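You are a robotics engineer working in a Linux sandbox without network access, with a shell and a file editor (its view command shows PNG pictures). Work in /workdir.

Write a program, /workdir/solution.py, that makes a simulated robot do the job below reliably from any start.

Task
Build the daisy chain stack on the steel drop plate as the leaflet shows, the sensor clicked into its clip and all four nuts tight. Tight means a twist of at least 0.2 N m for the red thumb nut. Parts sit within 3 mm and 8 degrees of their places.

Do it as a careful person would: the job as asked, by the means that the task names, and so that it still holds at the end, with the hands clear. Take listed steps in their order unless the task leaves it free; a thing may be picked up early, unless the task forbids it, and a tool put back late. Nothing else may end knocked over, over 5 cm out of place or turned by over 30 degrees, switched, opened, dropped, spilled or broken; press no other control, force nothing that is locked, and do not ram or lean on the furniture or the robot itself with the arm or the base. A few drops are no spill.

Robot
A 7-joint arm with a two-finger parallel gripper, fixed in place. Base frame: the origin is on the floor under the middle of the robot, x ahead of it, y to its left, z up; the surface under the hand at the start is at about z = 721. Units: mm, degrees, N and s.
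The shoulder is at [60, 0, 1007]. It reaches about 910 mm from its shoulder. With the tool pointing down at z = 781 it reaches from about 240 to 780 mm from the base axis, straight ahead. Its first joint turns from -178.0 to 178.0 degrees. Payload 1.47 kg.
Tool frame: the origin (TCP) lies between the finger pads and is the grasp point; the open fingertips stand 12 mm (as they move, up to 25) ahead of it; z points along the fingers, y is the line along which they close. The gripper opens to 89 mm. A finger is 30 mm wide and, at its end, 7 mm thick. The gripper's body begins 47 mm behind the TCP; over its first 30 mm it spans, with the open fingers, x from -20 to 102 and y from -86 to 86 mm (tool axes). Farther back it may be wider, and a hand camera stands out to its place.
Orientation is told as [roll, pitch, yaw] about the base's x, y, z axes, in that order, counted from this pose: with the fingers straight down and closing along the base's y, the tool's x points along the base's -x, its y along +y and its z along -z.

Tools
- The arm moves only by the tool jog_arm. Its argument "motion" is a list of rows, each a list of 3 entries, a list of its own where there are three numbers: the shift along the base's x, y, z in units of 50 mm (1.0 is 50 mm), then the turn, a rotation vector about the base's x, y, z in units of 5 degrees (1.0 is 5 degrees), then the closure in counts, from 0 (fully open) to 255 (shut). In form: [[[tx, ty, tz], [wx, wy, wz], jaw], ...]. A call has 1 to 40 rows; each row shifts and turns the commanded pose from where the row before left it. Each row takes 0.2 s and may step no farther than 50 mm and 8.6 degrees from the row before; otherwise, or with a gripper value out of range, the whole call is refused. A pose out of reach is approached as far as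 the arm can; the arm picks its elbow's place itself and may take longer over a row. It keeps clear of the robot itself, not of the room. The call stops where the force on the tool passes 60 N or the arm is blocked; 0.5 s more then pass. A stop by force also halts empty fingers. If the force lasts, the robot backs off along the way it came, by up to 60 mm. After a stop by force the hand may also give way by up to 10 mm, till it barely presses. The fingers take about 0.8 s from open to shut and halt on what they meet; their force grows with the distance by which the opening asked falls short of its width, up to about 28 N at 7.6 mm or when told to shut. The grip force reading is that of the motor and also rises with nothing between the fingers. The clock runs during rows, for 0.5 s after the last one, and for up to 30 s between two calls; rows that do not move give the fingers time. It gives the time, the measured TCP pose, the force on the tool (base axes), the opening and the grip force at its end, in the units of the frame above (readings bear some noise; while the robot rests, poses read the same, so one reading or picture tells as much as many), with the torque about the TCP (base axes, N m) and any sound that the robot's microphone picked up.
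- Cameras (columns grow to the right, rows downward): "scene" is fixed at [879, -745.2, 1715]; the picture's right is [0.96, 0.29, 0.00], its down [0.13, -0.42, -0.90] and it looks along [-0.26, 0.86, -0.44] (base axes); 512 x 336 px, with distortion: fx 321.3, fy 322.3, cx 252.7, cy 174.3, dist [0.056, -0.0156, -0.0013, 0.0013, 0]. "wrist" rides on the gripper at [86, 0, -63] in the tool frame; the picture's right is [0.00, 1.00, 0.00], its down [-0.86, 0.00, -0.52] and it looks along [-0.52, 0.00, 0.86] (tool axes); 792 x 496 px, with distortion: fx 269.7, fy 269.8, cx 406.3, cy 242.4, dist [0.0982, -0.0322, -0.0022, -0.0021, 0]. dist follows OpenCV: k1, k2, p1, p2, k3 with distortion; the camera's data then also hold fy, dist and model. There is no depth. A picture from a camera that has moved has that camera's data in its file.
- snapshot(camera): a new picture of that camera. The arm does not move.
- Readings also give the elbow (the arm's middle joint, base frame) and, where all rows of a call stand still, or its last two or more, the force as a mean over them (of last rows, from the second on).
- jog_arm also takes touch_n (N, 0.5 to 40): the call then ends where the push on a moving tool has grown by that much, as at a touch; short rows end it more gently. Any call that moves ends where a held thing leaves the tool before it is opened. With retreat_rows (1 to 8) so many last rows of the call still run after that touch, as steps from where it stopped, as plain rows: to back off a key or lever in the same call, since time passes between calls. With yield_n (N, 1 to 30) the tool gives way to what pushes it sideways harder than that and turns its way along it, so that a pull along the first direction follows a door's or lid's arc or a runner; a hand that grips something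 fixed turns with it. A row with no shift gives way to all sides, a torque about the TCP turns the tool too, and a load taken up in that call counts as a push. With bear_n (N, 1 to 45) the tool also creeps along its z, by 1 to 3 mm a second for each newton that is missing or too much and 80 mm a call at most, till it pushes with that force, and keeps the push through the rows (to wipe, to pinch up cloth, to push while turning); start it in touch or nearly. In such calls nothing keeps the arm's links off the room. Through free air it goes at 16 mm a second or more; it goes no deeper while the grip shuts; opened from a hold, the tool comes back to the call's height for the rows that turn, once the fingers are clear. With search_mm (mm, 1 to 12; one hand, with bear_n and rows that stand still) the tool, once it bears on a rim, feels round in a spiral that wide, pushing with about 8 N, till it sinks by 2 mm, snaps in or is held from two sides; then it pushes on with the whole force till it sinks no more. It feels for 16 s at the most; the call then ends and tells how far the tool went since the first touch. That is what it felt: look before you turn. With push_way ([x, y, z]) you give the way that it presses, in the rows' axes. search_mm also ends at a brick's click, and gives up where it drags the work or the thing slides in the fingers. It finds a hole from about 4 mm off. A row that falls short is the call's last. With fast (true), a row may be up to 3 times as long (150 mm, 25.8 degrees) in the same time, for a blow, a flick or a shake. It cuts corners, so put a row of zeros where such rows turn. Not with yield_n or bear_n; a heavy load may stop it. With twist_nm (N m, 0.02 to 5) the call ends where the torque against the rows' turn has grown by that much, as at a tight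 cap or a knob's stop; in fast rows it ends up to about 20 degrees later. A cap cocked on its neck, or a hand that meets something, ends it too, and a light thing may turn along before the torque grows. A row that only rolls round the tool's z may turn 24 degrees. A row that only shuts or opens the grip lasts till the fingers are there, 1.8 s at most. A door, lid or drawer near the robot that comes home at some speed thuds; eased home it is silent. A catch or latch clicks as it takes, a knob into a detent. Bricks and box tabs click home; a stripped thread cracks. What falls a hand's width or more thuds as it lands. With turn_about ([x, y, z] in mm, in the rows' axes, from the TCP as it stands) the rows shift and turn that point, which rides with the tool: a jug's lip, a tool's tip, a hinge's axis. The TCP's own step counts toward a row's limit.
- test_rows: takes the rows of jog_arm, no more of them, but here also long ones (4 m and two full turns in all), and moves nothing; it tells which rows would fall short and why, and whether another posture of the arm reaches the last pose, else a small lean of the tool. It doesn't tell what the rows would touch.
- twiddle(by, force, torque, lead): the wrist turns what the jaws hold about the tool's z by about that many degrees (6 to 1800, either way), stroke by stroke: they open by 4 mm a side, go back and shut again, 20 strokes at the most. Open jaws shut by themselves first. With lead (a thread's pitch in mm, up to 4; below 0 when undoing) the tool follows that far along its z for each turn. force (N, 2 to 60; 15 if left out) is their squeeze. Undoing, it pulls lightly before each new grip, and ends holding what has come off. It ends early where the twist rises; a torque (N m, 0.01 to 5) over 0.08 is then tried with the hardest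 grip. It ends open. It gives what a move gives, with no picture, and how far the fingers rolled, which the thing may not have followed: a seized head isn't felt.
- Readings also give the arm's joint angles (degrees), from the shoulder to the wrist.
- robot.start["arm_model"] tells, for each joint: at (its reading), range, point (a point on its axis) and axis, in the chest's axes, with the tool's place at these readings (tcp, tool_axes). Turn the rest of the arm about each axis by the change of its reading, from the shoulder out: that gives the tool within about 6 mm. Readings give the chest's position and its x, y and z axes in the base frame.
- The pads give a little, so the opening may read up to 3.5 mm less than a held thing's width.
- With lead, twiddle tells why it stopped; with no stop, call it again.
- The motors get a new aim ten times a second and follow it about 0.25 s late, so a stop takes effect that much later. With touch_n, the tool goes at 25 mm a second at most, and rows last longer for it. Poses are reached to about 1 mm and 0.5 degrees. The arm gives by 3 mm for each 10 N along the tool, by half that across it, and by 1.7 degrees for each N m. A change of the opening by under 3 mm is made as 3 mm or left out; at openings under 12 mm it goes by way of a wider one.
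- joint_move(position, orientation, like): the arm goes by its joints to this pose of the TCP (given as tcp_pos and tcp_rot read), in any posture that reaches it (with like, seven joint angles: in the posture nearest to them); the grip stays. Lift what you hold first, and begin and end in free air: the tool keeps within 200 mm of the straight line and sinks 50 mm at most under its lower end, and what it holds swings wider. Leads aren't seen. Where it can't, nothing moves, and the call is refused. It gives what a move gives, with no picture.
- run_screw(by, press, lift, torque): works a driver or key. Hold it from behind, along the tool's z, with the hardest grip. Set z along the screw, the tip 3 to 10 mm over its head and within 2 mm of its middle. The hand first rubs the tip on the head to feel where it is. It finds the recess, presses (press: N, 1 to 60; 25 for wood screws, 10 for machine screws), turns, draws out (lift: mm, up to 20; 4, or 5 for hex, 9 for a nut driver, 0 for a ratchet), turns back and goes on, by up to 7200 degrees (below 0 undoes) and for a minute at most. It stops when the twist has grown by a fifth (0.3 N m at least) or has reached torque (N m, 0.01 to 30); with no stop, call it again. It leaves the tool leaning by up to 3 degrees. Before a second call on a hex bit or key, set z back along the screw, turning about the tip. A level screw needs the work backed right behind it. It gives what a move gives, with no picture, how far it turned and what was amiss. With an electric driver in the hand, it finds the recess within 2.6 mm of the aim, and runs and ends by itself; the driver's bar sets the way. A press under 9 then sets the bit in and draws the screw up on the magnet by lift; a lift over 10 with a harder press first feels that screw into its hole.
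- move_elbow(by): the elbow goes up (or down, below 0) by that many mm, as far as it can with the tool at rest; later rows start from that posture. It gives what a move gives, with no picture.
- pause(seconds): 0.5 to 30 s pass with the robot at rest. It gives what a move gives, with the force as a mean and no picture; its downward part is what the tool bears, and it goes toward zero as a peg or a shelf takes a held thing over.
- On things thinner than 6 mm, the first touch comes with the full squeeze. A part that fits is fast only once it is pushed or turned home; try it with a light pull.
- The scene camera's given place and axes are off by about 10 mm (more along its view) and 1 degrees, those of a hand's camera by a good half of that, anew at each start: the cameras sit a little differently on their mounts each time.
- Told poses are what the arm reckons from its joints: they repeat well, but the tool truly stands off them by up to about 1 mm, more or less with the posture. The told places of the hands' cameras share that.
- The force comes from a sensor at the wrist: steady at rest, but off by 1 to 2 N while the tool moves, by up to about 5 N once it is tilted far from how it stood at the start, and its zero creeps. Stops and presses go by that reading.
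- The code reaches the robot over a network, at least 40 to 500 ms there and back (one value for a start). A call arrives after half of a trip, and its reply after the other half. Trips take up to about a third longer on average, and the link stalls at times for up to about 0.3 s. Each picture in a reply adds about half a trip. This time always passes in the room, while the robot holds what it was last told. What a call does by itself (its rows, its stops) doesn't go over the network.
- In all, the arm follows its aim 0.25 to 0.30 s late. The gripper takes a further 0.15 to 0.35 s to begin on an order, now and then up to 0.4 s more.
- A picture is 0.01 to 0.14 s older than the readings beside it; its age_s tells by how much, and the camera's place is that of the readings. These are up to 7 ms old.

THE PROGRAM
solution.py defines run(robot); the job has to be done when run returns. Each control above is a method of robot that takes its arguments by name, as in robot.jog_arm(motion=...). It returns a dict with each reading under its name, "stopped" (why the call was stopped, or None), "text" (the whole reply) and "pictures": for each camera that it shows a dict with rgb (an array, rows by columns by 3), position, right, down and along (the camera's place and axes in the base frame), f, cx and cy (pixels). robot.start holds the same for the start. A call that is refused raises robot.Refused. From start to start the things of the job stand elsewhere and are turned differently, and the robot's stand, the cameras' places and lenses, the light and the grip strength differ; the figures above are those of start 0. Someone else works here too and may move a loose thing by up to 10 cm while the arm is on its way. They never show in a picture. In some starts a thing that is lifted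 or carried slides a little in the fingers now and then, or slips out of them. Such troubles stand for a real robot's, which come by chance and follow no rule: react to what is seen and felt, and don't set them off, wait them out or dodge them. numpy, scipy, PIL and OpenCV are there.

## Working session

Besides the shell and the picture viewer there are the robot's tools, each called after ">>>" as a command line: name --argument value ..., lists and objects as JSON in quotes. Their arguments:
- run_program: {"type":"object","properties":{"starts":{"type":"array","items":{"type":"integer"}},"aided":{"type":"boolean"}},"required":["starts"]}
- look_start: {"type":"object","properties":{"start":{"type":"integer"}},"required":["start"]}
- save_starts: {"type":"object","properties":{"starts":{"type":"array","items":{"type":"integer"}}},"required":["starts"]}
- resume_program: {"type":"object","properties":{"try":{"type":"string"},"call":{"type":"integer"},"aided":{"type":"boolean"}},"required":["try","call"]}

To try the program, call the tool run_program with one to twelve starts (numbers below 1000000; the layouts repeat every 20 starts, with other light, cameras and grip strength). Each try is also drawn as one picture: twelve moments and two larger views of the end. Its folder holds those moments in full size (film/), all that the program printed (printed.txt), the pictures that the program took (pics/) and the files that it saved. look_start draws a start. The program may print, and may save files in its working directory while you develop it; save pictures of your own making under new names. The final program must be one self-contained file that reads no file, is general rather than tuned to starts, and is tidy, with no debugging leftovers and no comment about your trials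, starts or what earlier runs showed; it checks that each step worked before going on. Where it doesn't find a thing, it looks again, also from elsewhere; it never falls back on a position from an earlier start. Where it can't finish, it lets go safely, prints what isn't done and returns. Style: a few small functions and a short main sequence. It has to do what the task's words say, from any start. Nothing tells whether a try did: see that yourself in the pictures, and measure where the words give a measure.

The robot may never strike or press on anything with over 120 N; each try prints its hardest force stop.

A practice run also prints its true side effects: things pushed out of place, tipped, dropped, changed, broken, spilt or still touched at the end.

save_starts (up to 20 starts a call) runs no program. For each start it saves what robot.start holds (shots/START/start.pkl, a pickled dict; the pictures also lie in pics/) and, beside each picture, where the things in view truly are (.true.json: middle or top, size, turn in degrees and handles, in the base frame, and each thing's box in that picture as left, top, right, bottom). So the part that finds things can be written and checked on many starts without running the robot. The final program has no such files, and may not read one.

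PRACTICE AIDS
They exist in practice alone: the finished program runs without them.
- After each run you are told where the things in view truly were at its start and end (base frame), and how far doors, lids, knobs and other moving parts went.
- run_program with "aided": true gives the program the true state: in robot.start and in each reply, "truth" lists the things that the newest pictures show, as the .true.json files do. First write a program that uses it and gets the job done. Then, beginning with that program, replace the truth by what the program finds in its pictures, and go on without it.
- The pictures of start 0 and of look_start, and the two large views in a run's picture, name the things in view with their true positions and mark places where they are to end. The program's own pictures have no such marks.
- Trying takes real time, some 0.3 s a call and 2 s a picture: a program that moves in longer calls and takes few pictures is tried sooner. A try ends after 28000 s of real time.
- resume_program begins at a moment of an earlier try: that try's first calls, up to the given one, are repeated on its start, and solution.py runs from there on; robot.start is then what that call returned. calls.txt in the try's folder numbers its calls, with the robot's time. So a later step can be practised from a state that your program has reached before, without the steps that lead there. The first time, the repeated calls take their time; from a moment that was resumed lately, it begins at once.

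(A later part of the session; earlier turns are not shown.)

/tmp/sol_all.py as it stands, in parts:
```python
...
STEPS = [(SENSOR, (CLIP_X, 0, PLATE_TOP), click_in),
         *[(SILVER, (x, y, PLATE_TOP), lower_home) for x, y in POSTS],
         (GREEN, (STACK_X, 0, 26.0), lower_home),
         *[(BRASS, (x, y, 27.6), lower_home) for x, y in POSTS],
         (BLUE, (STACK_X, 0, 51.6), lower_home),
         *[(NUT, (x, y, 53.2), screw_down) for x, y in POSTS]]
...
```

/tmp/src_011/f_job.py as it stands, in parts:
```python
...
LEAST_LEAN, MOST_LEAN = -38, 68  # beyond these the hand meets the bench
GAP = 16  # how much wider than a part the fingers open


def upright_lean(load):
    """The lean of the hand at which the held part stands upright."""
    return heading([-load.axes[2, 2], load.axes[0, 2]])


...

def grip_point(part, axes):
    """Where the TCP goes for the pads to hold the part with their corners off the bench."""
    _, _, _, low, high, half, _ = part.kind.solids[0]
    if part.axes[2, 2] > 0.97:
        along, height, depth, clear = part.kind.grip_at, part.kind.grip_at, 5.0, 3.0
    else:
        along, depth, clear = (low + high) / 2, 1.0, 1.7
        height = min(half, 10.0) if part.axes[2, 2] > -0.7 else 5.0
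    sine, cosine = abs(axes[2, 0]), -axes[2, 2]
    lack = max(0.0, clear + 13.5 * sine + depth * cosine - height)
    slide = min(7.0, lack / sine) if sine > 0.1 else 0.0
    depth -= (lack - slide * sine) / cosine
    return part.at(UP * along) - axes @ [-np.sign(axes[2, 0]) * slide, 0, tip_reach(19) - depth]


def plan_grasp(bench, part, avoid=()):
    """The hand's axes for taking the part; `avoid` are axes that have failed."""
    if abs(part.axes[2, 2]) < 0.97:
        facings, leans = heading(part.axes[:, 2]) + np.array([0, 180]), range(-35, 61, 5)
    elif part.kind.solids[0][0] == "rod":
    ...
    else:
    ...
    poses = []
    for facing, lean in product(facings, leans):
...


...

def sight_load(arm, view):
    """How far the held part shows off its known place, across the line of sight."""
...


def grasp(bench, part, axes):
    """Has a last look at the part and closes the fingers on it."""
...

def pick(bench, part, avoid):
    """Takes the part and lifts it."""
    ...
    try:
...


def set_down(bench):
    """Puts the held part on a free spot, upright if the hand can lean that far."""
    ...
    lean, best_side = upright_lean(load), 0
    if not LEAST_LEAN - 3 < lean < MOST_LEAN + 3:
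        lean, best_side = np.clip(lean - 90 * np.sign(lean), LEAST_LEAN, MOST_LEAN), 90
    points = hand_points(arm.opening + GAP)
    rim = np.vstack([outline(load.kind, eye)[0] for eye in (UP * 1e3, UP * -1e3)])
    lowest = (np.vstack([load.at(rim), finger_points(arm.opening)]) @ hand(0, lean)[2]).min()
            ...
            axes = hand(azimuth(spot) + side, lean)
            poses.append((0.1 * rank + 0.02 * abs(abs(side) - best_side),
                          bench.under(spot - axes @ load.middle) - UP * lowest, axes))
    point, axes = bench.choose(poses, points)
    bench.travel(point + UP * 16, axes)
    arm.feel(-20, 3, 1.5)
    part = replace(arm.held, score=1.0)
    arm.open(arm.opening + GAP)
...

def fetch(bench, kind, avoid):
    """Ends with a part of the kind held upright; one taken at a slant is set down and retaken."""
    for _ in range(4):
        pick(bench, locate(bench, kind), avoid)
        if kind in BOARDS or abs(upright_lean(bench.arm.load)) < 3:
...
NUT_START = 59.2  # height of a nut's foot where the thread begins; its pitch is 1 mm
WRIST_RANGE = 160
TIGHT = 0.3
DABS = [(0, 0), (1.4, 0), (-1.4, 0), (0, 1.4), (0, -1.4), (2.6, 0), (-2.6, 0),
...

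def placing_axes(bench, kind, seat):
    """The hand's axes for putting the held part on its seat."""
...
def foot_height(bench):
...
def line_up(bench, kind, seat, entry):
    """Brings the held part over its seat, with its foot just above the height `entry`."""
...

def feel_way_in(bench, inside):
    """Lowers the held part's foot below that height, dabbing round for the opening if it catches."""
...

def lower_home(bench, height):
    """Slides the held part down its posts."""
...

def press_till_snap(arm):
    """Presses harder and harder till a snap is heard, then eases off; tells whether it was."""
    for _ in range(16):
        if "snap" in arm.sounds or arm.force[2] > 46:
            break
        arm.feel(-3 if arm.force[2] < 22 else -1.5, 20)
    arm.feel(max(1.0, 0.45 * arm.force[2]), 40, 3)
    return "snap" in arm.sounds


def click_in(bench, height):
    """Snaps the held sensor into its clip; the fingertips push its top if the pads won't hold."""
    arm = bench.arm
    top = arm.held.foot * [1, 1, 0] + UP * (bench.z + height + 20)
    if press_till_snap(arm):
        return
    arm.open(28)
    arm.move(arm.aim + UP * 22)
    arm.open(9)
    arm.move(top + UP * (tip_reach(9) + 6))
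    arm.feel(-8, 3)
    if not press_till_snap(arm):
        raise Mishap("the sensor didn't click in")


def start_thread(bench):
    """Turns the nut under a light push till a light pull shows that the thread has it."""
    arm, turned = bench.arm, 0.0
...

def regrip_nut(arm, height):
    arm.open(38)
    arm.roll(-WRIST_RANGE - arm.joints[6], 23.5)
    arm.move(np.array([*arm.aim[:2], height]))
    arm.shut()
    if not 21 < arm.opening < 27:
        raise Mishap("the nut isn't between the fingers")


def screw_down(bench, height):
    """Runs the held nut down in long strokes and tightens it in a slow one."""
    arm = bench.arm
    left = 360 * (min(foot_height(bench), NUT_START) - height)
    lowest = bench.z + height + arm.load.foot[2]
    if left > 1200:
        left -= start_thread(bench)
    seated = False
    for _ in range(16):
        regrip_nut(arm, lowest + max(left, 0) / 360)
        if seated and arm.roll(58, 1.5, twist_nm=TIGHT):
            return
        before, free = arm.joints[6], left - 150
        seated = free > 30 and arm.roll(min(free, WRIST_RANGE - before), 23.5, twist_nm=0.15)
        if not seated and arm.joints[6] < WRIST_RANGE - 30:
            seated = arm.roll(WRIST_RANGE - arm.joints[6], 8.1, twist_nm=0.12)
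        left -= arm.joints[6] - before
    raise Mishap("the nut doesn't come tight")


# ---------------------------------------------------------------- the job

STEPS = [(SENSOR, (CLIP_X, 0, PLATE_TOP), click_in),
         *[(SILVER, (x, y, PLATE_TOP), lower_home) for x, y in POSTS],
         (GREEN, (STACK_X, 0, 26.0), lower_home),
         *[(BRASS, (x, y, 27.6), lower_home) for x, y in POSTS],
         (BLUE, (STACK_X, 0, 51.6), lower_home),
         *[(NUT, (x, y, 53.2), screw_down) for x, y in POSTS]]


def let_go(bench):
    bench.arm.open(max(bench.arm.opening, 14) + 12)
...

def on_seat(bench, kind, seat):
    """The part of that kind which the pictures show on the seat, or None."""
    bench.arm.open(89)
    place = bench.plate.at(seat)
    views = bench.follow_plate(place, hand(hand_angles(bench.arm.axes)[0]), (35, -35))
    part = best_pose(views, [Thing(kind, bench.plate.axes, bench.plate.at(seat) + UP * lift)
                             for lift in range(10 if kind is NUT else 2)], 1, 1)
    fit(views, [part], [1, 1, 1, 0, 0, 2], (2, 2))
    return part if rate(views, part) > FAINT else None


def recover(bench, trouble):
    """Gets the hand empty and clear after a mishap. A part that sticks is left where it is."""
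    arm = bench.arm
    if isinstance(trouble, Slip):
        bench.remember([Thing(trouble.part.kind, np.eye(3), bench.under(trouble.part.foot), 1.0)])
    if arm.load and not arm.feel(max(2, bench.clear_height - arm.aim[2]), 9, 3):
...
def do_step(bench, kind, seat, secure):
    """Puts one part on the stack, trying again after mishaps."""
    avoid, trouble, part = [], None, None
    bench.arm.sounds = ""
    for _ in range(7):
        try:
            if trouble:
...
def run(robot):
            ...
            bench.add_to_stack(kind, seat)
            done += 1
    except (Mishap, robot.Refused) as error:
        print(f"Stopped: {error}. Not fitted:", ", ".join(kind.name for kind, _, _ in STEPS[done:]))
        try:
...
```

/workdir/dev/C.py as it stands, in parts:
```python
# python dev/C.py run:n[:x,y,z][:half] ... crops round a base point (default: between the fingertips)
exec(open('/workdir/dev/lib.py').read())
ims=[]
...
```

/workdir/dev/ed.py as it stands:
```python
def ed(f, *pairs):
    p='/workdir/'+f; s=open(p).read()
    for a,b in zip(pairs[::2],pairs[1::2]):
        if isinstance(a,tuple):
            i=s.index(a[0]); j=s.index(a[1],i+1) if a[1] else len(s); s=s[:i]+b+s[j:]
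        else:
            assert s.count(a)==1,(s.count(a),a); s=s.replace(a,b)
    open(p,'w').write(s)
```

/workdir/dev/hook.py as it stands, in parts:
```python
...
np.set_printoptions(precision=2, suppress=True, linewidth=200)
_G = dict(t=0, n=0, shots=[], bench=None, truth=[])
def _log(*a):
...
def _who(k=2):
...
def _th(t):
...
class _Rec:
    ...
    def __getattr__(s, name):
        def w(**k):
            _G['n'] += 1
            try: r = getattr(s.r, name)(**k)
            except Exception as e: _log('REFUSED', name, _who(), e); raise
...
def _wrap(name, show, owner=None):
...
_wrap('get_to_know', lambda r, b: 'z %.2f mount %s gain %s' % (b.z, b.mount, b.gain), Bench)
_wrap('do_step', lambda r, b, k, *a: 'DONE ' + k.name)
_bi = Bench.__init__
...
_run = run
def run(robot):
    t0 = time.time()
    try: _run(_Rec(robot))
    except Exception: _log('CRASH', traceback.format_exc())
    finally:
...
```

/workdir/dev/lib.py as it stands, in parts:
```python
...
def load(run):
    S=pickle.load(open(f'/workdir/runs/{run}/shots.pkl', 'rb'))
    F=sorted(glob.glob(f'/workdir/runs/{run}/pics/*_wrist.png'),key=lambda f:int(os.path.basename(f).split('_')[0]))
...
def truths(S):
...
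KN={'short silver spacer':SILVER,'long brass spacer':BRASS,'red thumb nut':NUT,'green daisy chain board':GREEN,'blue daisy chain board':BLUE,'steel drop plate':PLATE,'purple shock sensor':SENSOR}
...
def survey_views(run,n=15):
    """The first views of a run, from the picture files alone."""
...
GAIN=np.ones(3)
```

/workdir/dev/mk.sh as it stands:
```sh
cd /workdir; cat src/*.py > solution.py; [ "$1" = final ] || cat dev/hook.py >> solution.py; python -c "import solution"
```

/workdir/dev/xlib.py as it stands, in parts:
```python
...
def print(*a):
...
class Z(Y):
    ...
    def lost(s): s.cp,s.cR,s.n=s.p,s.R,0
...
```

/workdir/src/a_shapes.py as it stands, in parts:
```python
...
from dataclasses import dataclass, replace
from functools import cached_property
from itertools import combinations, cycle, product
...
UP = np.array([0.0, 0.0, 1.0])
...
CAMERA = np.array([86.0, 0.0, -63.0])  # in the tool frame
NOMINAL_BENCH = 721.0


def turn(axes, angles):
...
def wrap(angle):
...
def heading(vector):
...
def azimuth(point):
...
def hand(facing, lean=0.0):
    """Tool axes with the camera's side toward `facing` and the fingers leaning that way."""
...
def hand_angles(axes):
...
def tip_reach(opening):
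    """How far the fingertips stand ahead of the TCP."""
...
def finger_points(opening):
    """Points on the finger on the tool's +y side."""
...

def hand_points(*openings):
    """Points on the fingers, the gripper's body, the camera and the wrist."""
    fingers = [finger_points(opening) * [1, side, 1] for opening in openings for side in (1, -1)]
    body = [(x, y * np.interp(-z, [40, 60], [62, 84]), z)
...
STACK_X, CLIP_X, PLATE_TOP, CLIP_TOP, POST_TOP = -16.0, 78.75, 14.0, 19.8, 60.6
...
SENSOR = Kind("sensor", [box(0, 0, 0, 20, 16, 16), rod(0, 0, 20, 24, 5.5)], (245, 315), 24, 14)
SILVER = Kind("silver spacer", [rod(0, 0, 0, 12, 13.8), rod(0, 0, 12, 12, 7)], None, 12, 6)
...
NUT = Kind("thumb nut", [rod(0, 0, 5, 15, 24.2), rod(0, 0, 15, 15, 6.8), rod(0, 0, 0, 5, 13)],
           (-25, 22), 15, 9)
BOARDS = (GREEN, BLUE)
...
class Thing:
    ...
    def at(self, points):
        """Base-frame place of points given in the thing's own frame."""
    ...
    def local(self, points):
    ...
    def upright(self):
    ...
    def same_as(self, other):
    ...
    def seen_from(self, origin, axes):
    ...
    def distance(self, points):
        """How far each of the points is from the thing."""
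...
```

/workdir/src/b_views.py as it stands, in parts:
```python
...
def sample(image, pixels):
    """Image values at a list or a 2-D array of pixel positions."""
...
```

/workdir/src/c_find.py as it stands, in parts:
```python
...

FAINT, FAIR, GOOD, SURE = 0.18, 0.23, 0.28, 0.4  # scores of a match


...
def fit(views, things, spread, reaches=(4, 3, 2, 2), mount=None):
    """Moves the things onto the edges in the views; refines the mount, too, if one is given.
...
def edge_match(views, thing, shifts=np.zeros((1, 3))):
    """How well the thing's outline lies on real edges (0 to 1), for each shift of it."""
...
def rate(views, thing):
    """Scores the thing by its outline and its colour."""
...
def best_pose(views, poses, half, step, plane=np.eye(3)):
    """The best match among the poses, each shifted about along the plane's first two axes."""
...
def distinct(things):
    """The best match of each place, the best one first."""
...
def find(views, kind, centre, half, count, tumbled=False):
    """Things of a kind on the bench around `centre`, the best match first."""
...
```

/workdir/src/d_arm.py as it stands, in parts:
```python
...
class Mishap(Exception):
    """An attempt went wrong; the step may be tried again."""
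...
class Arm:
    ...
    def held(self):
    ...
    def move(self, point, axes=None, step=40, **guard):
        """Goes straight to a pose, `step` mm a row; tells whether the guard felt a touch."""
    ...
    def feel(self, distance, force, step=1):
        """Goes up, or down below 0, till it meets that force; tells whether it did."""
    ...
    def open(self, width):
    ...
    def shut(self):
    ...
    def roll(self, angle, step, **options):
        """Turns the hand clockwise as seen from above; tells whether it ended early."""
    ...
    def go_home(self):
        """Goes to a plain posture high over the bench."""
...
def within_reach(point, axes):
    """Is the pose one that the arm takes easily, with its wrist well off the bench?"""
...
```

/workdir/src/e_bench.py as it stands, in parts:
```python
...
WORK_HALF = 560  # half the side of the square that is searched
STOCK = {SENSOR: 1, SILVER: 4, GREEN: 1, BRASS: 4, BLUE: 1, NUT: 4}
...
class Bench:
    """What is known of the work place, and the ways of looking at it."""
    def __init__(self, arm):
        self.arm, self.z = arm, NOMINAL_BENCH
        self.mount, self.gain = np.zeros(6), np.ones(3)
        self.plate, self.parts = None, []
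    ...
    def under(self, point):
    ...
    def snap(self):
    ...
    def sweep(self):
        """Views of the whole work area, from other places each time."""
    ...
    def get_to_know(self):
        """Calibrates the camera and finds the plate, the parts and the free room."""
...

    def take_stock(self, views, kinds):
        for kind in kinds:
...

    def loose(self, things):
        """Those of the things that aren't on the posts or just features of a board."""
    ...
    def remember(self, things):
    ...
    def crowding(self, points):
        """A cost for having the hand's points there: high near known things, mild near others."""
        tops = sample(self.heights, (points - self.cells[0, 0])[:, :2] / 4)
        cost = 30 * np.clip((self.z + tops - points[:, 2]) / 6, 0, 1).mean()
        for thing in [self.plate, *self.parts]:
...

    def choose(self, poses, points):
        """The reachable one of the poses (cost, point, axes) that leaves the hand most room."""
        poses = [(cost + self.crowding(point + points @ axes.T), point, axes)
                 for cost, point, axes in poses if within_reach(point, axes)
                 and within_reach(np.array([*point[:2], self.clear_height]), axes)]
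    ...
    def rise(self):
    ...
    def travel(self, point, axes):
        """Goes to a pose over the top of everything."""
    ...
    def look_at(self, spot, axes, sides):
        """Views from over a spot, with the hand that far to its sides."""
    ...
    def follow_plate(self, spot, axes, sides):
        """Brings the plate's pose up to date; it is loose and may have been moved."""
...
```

```bash
cd /workdir; cat > /tmp/e4.py <<'E'
exec(open('/workdir/dev/ed.py').read())
ed('src/f_job.py',
('def upright_lean','def grip_point'),'''def by_its_ends(load):
    return abs(load.axes[1, 2]) > 0.7


def upright_lean(load):
    """The lean of the hand at which the held part stands upright."""
    return 180 if by_its_ends(load) else heading([-load.axes[2, 2], load.axes[0, 2]])


def grip_width(part, axes):
    load = part.seen_from(part.foot, axes)
    if part.kind in BOARDS:
        return 32 if abs(load.axes[1, 0]) > 0.7 else 13
    return part.kind.height if by_its_ends(load) else 2 * part.kind.solids[0][5]


''',
'    if part.axes[2, 2] > 0.97:\n        along','    if part.upright:\n        along',
('def plan_grasp','def sight_load'),'''def plan_grasp(bench, part):
    """The hand's axes for taking the part, other than those that have failed on it."""
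    if abs(part.axes[2, 2]) < 0.97:
        facings, leans = heading(part.axes[:, 2]) + np.arange(0, 360, 90), range(-35, 61, 5)
    elif part.kind.solids[0][0] == "rod":
        facings, leans = azimuth(part.foot) + np.arange(-165, 166, 15), range(-30, 41, 10)
    else:
        facings, leans = heading(part.axes[:, 0]) + np.arange(0, 360, 90), range(-30, 41, 5)
    failed = [axes for dud, axes in bench.duds if dud.same_as(part)]
    poses = []
    for facing, lean in product(facings, leans):
        axes = hand(facing, lean)
        after, width = upright_lean(part.seen_from(part.foot, axes)), grip_width(part, axes)
        cost = 0.1 * abs(lean) + 8 * (abs(after) > 3) + 20 * (not LEAST_LEAN < after < MOST_LEAN)
        cost += 0.004 * abs(wrap(facing - azimuth(part.foot))) + max(0, abs(after) - 150)
        cost += sum(6 * (abs(axes[:, 1] @ other[:, 1]) > 0.85)
                    + 15 * (np.trace(axes.T @ other) > 2.8) for other in failed)
        poses.append((cost + 5 * (width > 30), grip_point(part, axes), axes, width + GAP))
    return bench.choose(poses)[1]


def look_closely(bench, guess):
    """Loose parts like the guess that show at or round its place, the best match first."""
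    kind, spot, axes = guess.kind, bench.under(guess.middle), plan_grasp(bench, guess)
    views = bench.look_at(spot - 90 * axes[:, 2], axes, (45, -45))
    found = bench.loose(find(views, kind, spot, 170 if kind in BOARDS else 40, 4, tumbled=True))
    if not found or found[0].score < SURE:
        found += bench.loose(bench.search(views, kind, spot, 170, 30 if kind is SILVER else 8))
    return distinct(found)


def locate(bench, kind):
    """Finds a loose part of the kind from close by; searches the whole bench if need be."""
    bench.arm.open(89)
    for _ in range(8):
        if not bench.best_guess(kind):
            bench.take_stock(bench.sweep(), [kind])
        if not (guess := bench.best_guess(kind)):
            break
        bench.parts.remove(guess)
        found = look_closely(bench, guess)
        bench.remember(found)
        if found and np.hypot(*(found[0].middle - guess.middle)[:2]) < 45:
            bench.parts.remove(found[0])
            return found[0]
    raise Mishap(f"no loose {kind.name} was found")


''',
('def pick','def set_down'),'''def pick(bench, part):
    """Takes the part and lifts it."""
    axes = plan_grasp(bench, part)
    try:
        grasp(bench, part, axes)
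    except Mishap:
        bench.duds.append((part, axes))
        bench.remember([replace(part, score=1.0)])
        raise
    bench.arm.load_sighting = sight_load(bench.arm, bench.snap())
    bench.rise()


''',
'''    if not LEAST_LEAN - 3 < lean < MOST_LEAN + 3:
''','''    if by_its_ends(load):
        lean = hand_angles(arm.axes)[1]
    elif not LEAST_LEAN - 3 < lean < MOST_LEAN + 3:
''',
'    points = hand_points(arm.opening + GAP)\n','',
'''            poses.append((0.1 * rank + 0.02 * abs(abs(side) - best_side),
                          bench.under(spot - axes @ load.middle) - UP * lowest, axes))
    point, axes = bench.choose(poses, points)
''','''            cost = 0.1 * rank + 0.02 * abs(abs(side) - best_side)
            point = bench.under(spot - axes @ load.middle) - UP * lowest
            poses.append((cost, point, axes, arm.opening + GAP))
    point, axes = bench.choose(poses)
''',
'def fetch(bench, kind, avoid):','def fetch(bench, kind):',
'    for _ in range(4):\n        pick(bench, locate(bench, kind), avoid)','    for _ in range(5):\n        pick(bench, locate(bench, kind))',
('TIGHT = 0.3','def placing_axes'),'''TWISTS = (0.32, 0.3, 0.28, 0.26, 0.24, 0.22)  # a nut is tightened to the first that the pads bear
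DABS = np.array([(0, 0), (1, 0), (-1, 0), (0, 1), (0, -1), (1.9, 0), (-1.9, 0),
                 *product((1.1, -1.1), repeat=2), (0, 0)])


''',
('def feel_way_in','def lower_home'),'''def feel_way_in(bench, inside, stride):
    """Lowers the held part's foot below that height, dabbing about for the way if it catches."""
    arm = bench.arm
    above, level = arm.aim, hand(hand_angles(arm.axes)[0])[:, :2]
    for count, dab in enumerate(DABS):
        if count:
            arm.feel(above[2] - arm.aim[2], 8, 3)
            arm.move(above + stride * level @ dab)
        arm.feel(inside - 2.5 - foot_height(bench), 4)
        if foot_height(bench) < inside + 0.08 * count:
            return
    raise Mishap(f"the {arm.load.kind.name} doesn't find its way in")


def put_on(bench, kind, seat):
    """Starts the held part on its way: into the clip's mouth or over the tips of the posts."""
    line_up(bench, kind, seat, CLIP_TOP if kind is SENSOR else POST_TOP)
    if kind is SENSOR:
        feel_way_in(bench, PLATE_TOP + 2.5, 0.9)
    else:
        feel_way_in(bench, NUT_START + 0.9 if kind is NUT else POST_TOP - 3.5, 1.4)


''',
('def press_till_snap','def start_thread'),'''def press_till_snap(arm):
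    """Presses straight down, ever harder, till a snap is heard; tells whether one was."""
    lowest = arm.position[2] - 3.5
    way = -UP - 0.2 * turn("z", azimuth(arm.position))[:, 0]  # the arm bows outward under load
    for _ in range(16):
        if "snap" in arm.sounds or arm.force[2] > 46 or arm.position[2] < lowest:
            break
        arm.move(arm.aim + 2.5 * way + arm.force * [0.15, 0.15, 0], step=1, touch_n=20)
    arm.move(arm.position + 0.5 * UP, step=3, touch_n=40)
    return "snap" in arm.sounds


def click_in(bench, height):
    """Snaps the held sensor into its clip; the fingertips push its top if the pads won't hold."""
    arm = bench.arm
    if press_till_snap(arm):
        return
    let_go(bench)
    arm.shut()
    top = bench.plate.at([CLIP_X, 0, height + SENSOR.height])
    bench.travel(top + UP * (tip_reach(0) + 8), arm.aim_axes)
    arm.feel(-10, 3)
    if not press_till_snap(arm):
        raise Mishap("the sensor didn't click in")


''',
('def regrip_nut','# ---------------------------------------------------------------- the job'),'''def regrip_nut(arm, height):
    """Winds the open hand back and shuts it on the nut; tells the twist that this puts on it."""
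    arm.open(38)
    arm.roll(-WRIST_RANGE - arm.joints[6], 23.5)
    arm.move(np.array([*arm.aim[:2], height]))
    idle = arm.twist
    arm.shut()
    if not 21 < arm.opening < 27:
        raise Mishap("the nut isn't between the fingers")
    return arm.twist - idle


def run_stroke(arm, free):
    """Turns the nut, quickly for `free` degrees and then slowly; tells whether it has seated."""
    if free > 30 and arm.roll(min(free, WRIST_RANGE - arm.joints[6]), 23.5, twist_nm=0.15):
        return True
    room = WRIST_RANGE - arm.joints[6]
    return room > 30 and arm.roll(room, 8.1, twist_nm=0.12)


def screw_down(bench, height):
    """Runs the held nut down its post and tightens it."""
    arm = bench.arm
    left = 360 * (min(foot_height(bench), NUT_START) - height)
    lowest = bench.z + height + arm.load.foot[2]
    if left > 1200:
        left -= start_thread(bench)
    for _ in range(12):
        regrip_nut(arm, lowest + max(left, 0) / 360)
        before = arm.joints[6]
        seated = run_stroke(arm, left - 150)
        left -= arm.joints[6] - before
        if seated and left < 600:
            break
    for twist in TWISTS:
        preload = regrip_nut(arm, lowest)
        if arm.roll(60, 3, twist_nm=max(twist - preload, 0.1)):
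            return
    raise Mishap("the nut doesn't come tight")


''',
('def on_seat','def recover'),'''def on_seat(bench, kind, seat):
    """The part of that kind which the pictures show on the seat, or None."""
    bench.arm.open(89)
    place = bench.plate.at(seat)
    side = np.clip(wrap(hand_angles(bench.arm.axes)[0] - azimuth(place)), -140, 140)
    views = bench.follow_plate(place, hand(azimuth(place) + side), (35, -35))
    part = best_pose(views, [Thing(kind, bench.plate.axes, bench.plate.at(seat) + UP * lift)
                             for lift in range(10 if kind is NUT else 2)], 1, 1)
    fit(views, [part], [1, 1, 1, 0, 0, 2], (2, 2))
    return part if rate(views, part) > (GOOD if kind is SENSOR else FAIR) else None


''',
'    avoid, trouble, part = [], None, None','    trouble = part = None',
'    for _ in range(7):\n        try','    for _ in range(8):\n        try',
'fetch(bench, kind, avoid)','fetch(bench, kind)',
'''            done += 1
''','''            done += 1
        bench.arm.go_home()
''')
ed('src/e_bench.py',
('    def take_stock','    def loose'),'''    def search(self, views, kind, centre, half, count):
        """Things of a kind that lie any way up on the bench or on the stack."""
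        deck = self.plate.at([0, 0, self.deck])
        return (find(views, kind, centre, half, count, tumbled=True)
                + [thing for thing in find(views, kind, deck, 100, 8, tumbled=True)
                   if self.plate.distance(self.under(thing.middle)) == 0])

    def take_stock(self, views, kinds):
        for kind in kinds:
            count = 110 if kind is SILVER else 3 * STOCK[kind] + 1
            found = find(views, kind, self.centre, WORK_HALF, count)
            if sum(thing.score > SURE for thing in found) < STOCK[kind] and kind not in BOARDS:
                found = self.search(views, kind, self.centre, WORK_HALF, count)
            self.parts = [part for part in self.parts if part.kind is not kind]
            self.remember(self.loose(found)[:STOCK[kind] + 2])

    def best_guess(self, kind):
        """The part of that kind to try next: of the sure ones, that nearest to the plate."""
        def merit(part):
            return part.score == 1, min(part.score, SURE), -self.plate.distance(part.foot)

        return max((part for part in self.parts if part.kind is kind), key=merit, default=None)

''',
'''    def choose(self, poses, points):
        """The reachable one of the poses (cost, point, axes) that leaves the hand most room."""
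        poses = [(cost + self.crowding(point + points @ axes.T), point, axes)
                 for cost, point, axes in poses if within_reach(point, axes)''',
'''    def choose(self, poses):
        """Of the poses (cost, point, axes, opening), the reachable one that has most room."""
        poses = [(cost + self.crowding(point + hand_points(round(opening)) @ axes.T), point, axes)
                 for cost, point, axes, opening in poses if within_reach(point, axes)''',
'''        cost = 30 * np.clip((self.z + tops - points[:, 2]) / 6, 0, 1).mean()''',
'''        cost = 0.033 * np.clip((self.z + tops - points[:, 2]) / 6, 0, 1).sum()''')
ed('src/a_shapes.py',
'from functools import cached_property','from functools import cache, cached_property',
'''def hand_points(*openings):
    """Points on the fingers, the gripper's body, the camera and the wrist."""
    fingers = [finger_points(opening) * [1, side, 1] for opening in openings for side in (1, -1)]''',
'''@cache
def hand_points(opening):
    """Points on the fingers, open and shut on a part, and on the body, camera and wrist."""
    fingers = [finger_points(width) * [1, side, 1]
               for width in (opening, opening - GAP + 2) for side in (1, -1)]''',
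'NOMINAL_BENCH = 721.0\n','NOMINAL_BENCH = 721.0\nGAP = 16  # how much wider than a part the fingers open\n')
ed('src/f_job.py','GAP = 16  # how much wider than a part the fingers open\n','')
E
python /tmp/e4.py; python --version; sh dev/mk.sh
```

```text
Python 3.13.15
```

```bash
cd /workdir; cat > /tmp/e5.py <<'E'
exec(open('/workdir/dev/ed.py').read())
ed('src/c_find.py','FAINT, FAIR, GOOD, SURE = 0.18, 0.23, 0.28, 0.4  # scores of a match','FAINT, FAIR, GOOD, SURE = 0.18, 0.23, 0.28, 0.4  # scores of a match\nHANDLED = 1.0  # the score of a part that the hand was just at')
ed('src/e_bench.py','part.score == 1, min(part.score, SURE), -self.plate.distance(part.foot)','part.score == HANDLED, min(part.score, SURE), -self.plate.distance(part.foot)[0]')
ed('src/f_job.py','replace(part, score=1.0)','replace(part, score=HANDLED)','replace(arm.held, score=1.0)','replace(arm.held, score=HANDLED)',
'''        bench.remember([Thing(trouble.part.kind, np.eye(3), bench.under(trouble.part.foot), 1.0)])''',
'''        lost = trouble.part
        bench.remember([Thing(lost.kind, np.eye(3), bench.under(lost.foot), HANDLED)])''')
E
python /tmp/e5.py; cat > dev/survey.py <<'E'
# offline survey check: python dev/survey.py runs...
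exec(open('/workdir/dev/lib.py').read())
import resource
for run in sys.argv[1:]:
    t0=time.time(); GAIN[:]=1; V=survey_views(run); b=Bench(None); b.gain=GAIN
    b.sweep=lambda:V[:10]; b.orbit=lambda s:V[10:]
    try: b.get_to_know()
    except Mishap as e: print(run,e); continue
    T=truths(load(run)[:15]) if os.path.exists(f'/workdir/runs/{run}/shots.pkl') else []
    o=[]
    for k in STOCK:
        tt=[t['centre'] for t in T if KN.get(t['name']) is k]
        o.append(k.name[:3]+' '+','.join('%.0f%s'%(100*p.score,'' if not tt or (e:=np.linalg.norm(p.middle-tt,axis=1).min())<3 else '(%d)'%e if e<15 else 'F') for p in b.parts if p.kind is k))
    print(run,'%.2f'%edge_match(V,b.plate)[0],' '.join(o),'%.0fs %dMB'%(time.time()-t0,resource.getrusage(0).ru_maxrss//1000),flush=True)
    del V,b
E
export OMP_NUM_THREADS=1; python dev/survey.py 011_start{24,25,27,28,29,30,41,42} 008_start{1,2,4,5} > /tmp/o1 & python dev/survey.py 008_start{7,8,9,11,12,13,14,18} 011_start{23,26,31,40} > /tmp/o2; wait; cat /tmp/o1 /tmp/o2
```

```text
Traceback (most recent call last):
  File "/workdir/dev/survey.py", line 7, in <module>
    try: b.get_to_know()
         ~~~~~~~~~~~~~^^
  File "/tmp/sol_all.py", line 783, in get_to_know
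    self.mount, self.z = calibrate(views)
                         ~~~~~~~~~^^^^^^^
  File "/tmp/sol_all.py", line 394, in calibrate
    found = [features(view) for view in views]
             ~~~~~~~~^^^^^^
  File "/tmp/sol_all.py", line 374, in features
    marks, descriptors = sift.detectAndCompute(sample(grey, pixels), np.uint8(inside))
                         ~~~~~~~~~~~~~~~~~~~~~^^^^^^^^^^^^^^^^^^^^^^^^^^^^^^^^^^^^^^^^
cv2.error: OpenCV(4.12.0) /io/opencv/modules/features2d/src/sift.dispatch.cpp:512: error: (-5:Bad argument) image is empty or has incorrect depth (!=CV_8U) in function 'detectAndCompute'

Traceback (most recent call last):
  File "/workdir/dev/survey.py", line 7, in <module>
    try: b.get_to_know()
         ~~~~~~~~~~~~~^^
  File "/tmp/sol_all.py", line 783, in get_to_know
    self.mount, self.z = calibrate(views)
                         ~~~~~~~~~^^^^^^^
  File "/tmp/sol_all.py", line 394, in calibrate
    found = [features(view) for view in views]
             ~~~~~~~~^^^^^^
  File "/tmp/sol_all.py", line 374, in features
    marks, descriptors = sift.detectAndCompute(sample(grey, pixels), np.uint8(inside))
                         ~~~~~~~~~~~~~~~~~~~~~^^^^^^^^^^^^^^^^^^^^^^^^^^^^^^^^^^^^^^^^
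cv2.error: OpenCV(4.12.0) /io/opencv/modules/features2d/src/sift.dispatch.cpp:512: error: (-5:Bad argument) image is empty or has incorrect depth (!=CV_8U) in function 'detectAndCompute'
```

```bash
cd /workdir; python - <<'E'
exec(open('/workdir/dev/ed.py').read())
ed('src/b_views.py','sift.detectAndCompute(sample(grey, pixels), np.uint8(inside))','sift.detectAndCompute(np.uint8(sample(grey, pixels)), np.uint8(inside))')
E
export OMP_NUM_THREADS=1; python dev/survey.py 011_start{24,25,27,28,29,30,41,42} 008_start{1,2,4,5} > /tmp/o1 & python dev/survey.py 008_start{7,8,9,11,12,13,14,18} 011_start{23,26,31,40} > /tmp/o2; wait; cat /tmp/o1 /tmp/o2
```

```text
011_start24 0.56 sen 61 sil 62,59,58,55 gre 64 bra 68,67,66,64 blu 74 thu 74,74,73,70 25s 416MB
011_start25 0.57 sen 51 sil 61,61,56,53 gre 72 bra 68,68,67,65 blu 74 thu 76,74,71,71 24s 416MB
011_start27 0.57 sen 50 sil 59,57,55,51 gre 63 bra 68,67,67,65 blu 70 thu 74,73,73,69 27s 416MB
011_start28 0.56 sen 55 sil 58,56,52,44 gre 68 bra 67,67,65,60 blu 72 thu 74,72,71,71 29s 419MB
011_start29 0.57 sen 59 sil 55,55,53,47 gre 72 bra 66,65,64,61 blu 75 thu 76,73,71,69 30s 419MB
011_start30 0.53 sen 54 sil 55,52,51,50 gre 68 bra 67,64,63,62 blu 71 thu 72,71,71,70 26s 419MB
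011_start41 0.52 sen 44 sil 54,49,45,40 gre 66 bra 64,63,61,49 blu 72 thu 74,74,71,66 26s 419MB
011_start42 0.54 sen 51 sil 60,59,58,44 gre 72 bra 67,66,63,60 blu 74 thu 75,74,73,71 29s 419MB
008_start1 0.55 sen 64 sil 63,62,61,56 gre 66 bra 71,70,67,67 blu 72 thu 77,76,75,73 25s 423MB
008_start2 0.54 sen 49 sil 60,59,49,41 gre 68 bra 67,66,65,65 blu 72 thu 74,73,73,73 27s 423MB
008_start4 0.55 sen 65 sil 61,60,60,56 gre 66(3) bra 71,70,68,67,34F blu 74 thu 76,73,71,70 21s 423MB
008_start5 0.53 sen 48 sil 60,56,55,54 gre 67 bra 68,68,66,62 blu 72 thu 74,74,70,70 27s 423MB
008_start7 0.51 sen 57 sil 58,57,54,51 gre 67 bra 70,69,66,65 blu 75 thu 77,74,71,69 30s 393MB
008_start8 0.50 sen 59 sil 55,54,50,47 gre 68 bra 68,64,64,63 blu 71 thu 73,73,70,68 30s 393MB
008_start9 0.54 sen 59 sil 59,52,51,50 gre 74 bra 69,69,68,68 blu 73 thu 74,73,72,66 30s 396MB
008_start11 0.54 sen 55 sil 59,59,55,50 gre 71 bra 62,62,60,59 blu 72 thu 75,74,71,66 28s 413MB
008_start12 0.55 sen 50 sil 56,54,54,53 gre 69 bra 68,65,65,65 blu 73 thu 75,71,71,69 29s 413MB
008_start13 0.55 sen 50 sil 60,60,54,52 gre 73 bra 69,68,61,58 blu 75 thu 75,74,72,72 26s 413MB
008_start14 0.54 sen 56 sil 58,54,53,50 gre 66 bra 70,68,64,62 blu 75 thu 74,70,70,64 27s 413MB
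008_start18 0.52 sen 62 sil 61,55,46,45 gre 70 bra 66,65,65,62 blu 67 thu 73,65,64,63 30s 413MB
011_start23 0.56 sen 53 sil 61,52,50,42 gre 64 bra 66,65,60,58 blu 74 thu 75,72,70,70 24s 413MB
011_start26 0.51 sen 60 sil 55,55,52,50 gre 73 bra 68,66,66,64 blu 74 thu 75,74,73,71 29s 413MB
011_start31 0.56 sen 54 sil 65,58,54,52 gre 69 bra 69,68,68,67 blu 74 thu 75,75,74,74 26s 416MB
011_start40 0.54 sen 53 sil 57,53,53,53 gre 67 bra 67,64,63,63 blu 69 thu 74,73,69,66 27s 416MB
```

```bash
cd /workdir; python - <<'E'
exec(open('/workdir/dev/ed.py').read())
ed('src/e_bench.py','self.mount, self.gain = np.zeros(6), np.ones(3)','self.mount, self.gain = np.zeros(6), np.ones(3, np.float32)')
ed('dev/hook.py',
'''_G = dict(''','''_CAP, _CHECK, _DROP, _STEPS = 2300, True, 0, None
_G = dict(''',
'''            _G['n'] += 1
''','''            if _G['t'] > _CAP: raise KeyboardInterrupt
            if _DROP and name == 'jog_arm' and _G['bench'].arm.load and _who().endswith('travel.move') and _G['rng'].random() < _DROP and _G.get('drops', 0) < 1:
                a = _G['bench'].arm; _G['drops'] = 1; _G['n'] += 1; _log('INJECTED DROP', _who(), _G['bench'].plate.local(a.held.foot))
                s.r.jog_arm(motion=[[[0, 0, 0], [0, 0, 0], int(255 * (1 - (a.opening + 8) / 88.7))]] * 4 + [[[0, 0, 0], [0, 0, 0], 255]] * 5)
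            _G['n'] += 1
''',
'''_wrap('do_step', lambda r, b, k, *a: 'DONE ' + k.name)''','''def _done(r, b, k, *a):
    _G['drops'] = 0; _G['done'] = _G.get('done', 0) + 1
    pickle.dump(_G['shots'], open('shots.pkl', 'wb'))
    return 'DONE ' + k.name
_wrap('do_step', _done)
_wrap('follow_plate', lambda r, b, *a: '%s match %.2f' % (_th(b.plate), edge_match(r, b.plate)[0]), Bench)
def _check_nuts(b):
    arm = b.arm
    def yaw(p):
        b.snap(); return [t['yaw'] for t in _G['truth'] if 'nut' in t['name'] and np.linalg.norm(p - t['centre']) < 20]
    for _, seat, _ in STEPS[-4:]:
        p = b.plate.at(seat); ax = hand(azimuth(p) + 100); arm.open(50)
        b.travel(p + UP * 29.5, ax); out = yaw(p)
        for tw in (.2, .25, .3):
            pre = regrip_nut(arm, p[2] + 29.5); j = arm.joints[6]; st = arm.roll(30, 1.5, twist_nm=max(tw - pre, .03)); arm.open(50)
            out += [(tw, round(pre, 2), st, round(arm.joints[6] - j))] + yaw(p)
        _log('NUTCHECK', out); b.rise()''',
'''    try: _run(_Rec(robot))
''','''    _G['rng'] = np.random.default_rng(int(np.asarray(robot.start['pictures']['wrist']['rgb']).sum()))
    if _STEPS: STEPS[:] = [STEPS[i] for i in _STEPS]
    try:
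        _run(_Rec(robot))
        if _CHECK and _G.get('done') == 15 and robot.start.get('truth'):
            globals()['_CAP'] = 1e9; _check_nuts(_G['bench'])
    except KeyboardInterrupt: _log('CRASH time cap')
''')
ed('dev/M','MISHAP\\|REFUSED','MISHAP\\|INJECTED\\|NUTCHECK\\|REFUSED','cut -c1-110','cut -c1-150')
E
sh dev/mk.sh
```

```text
(no output)
```

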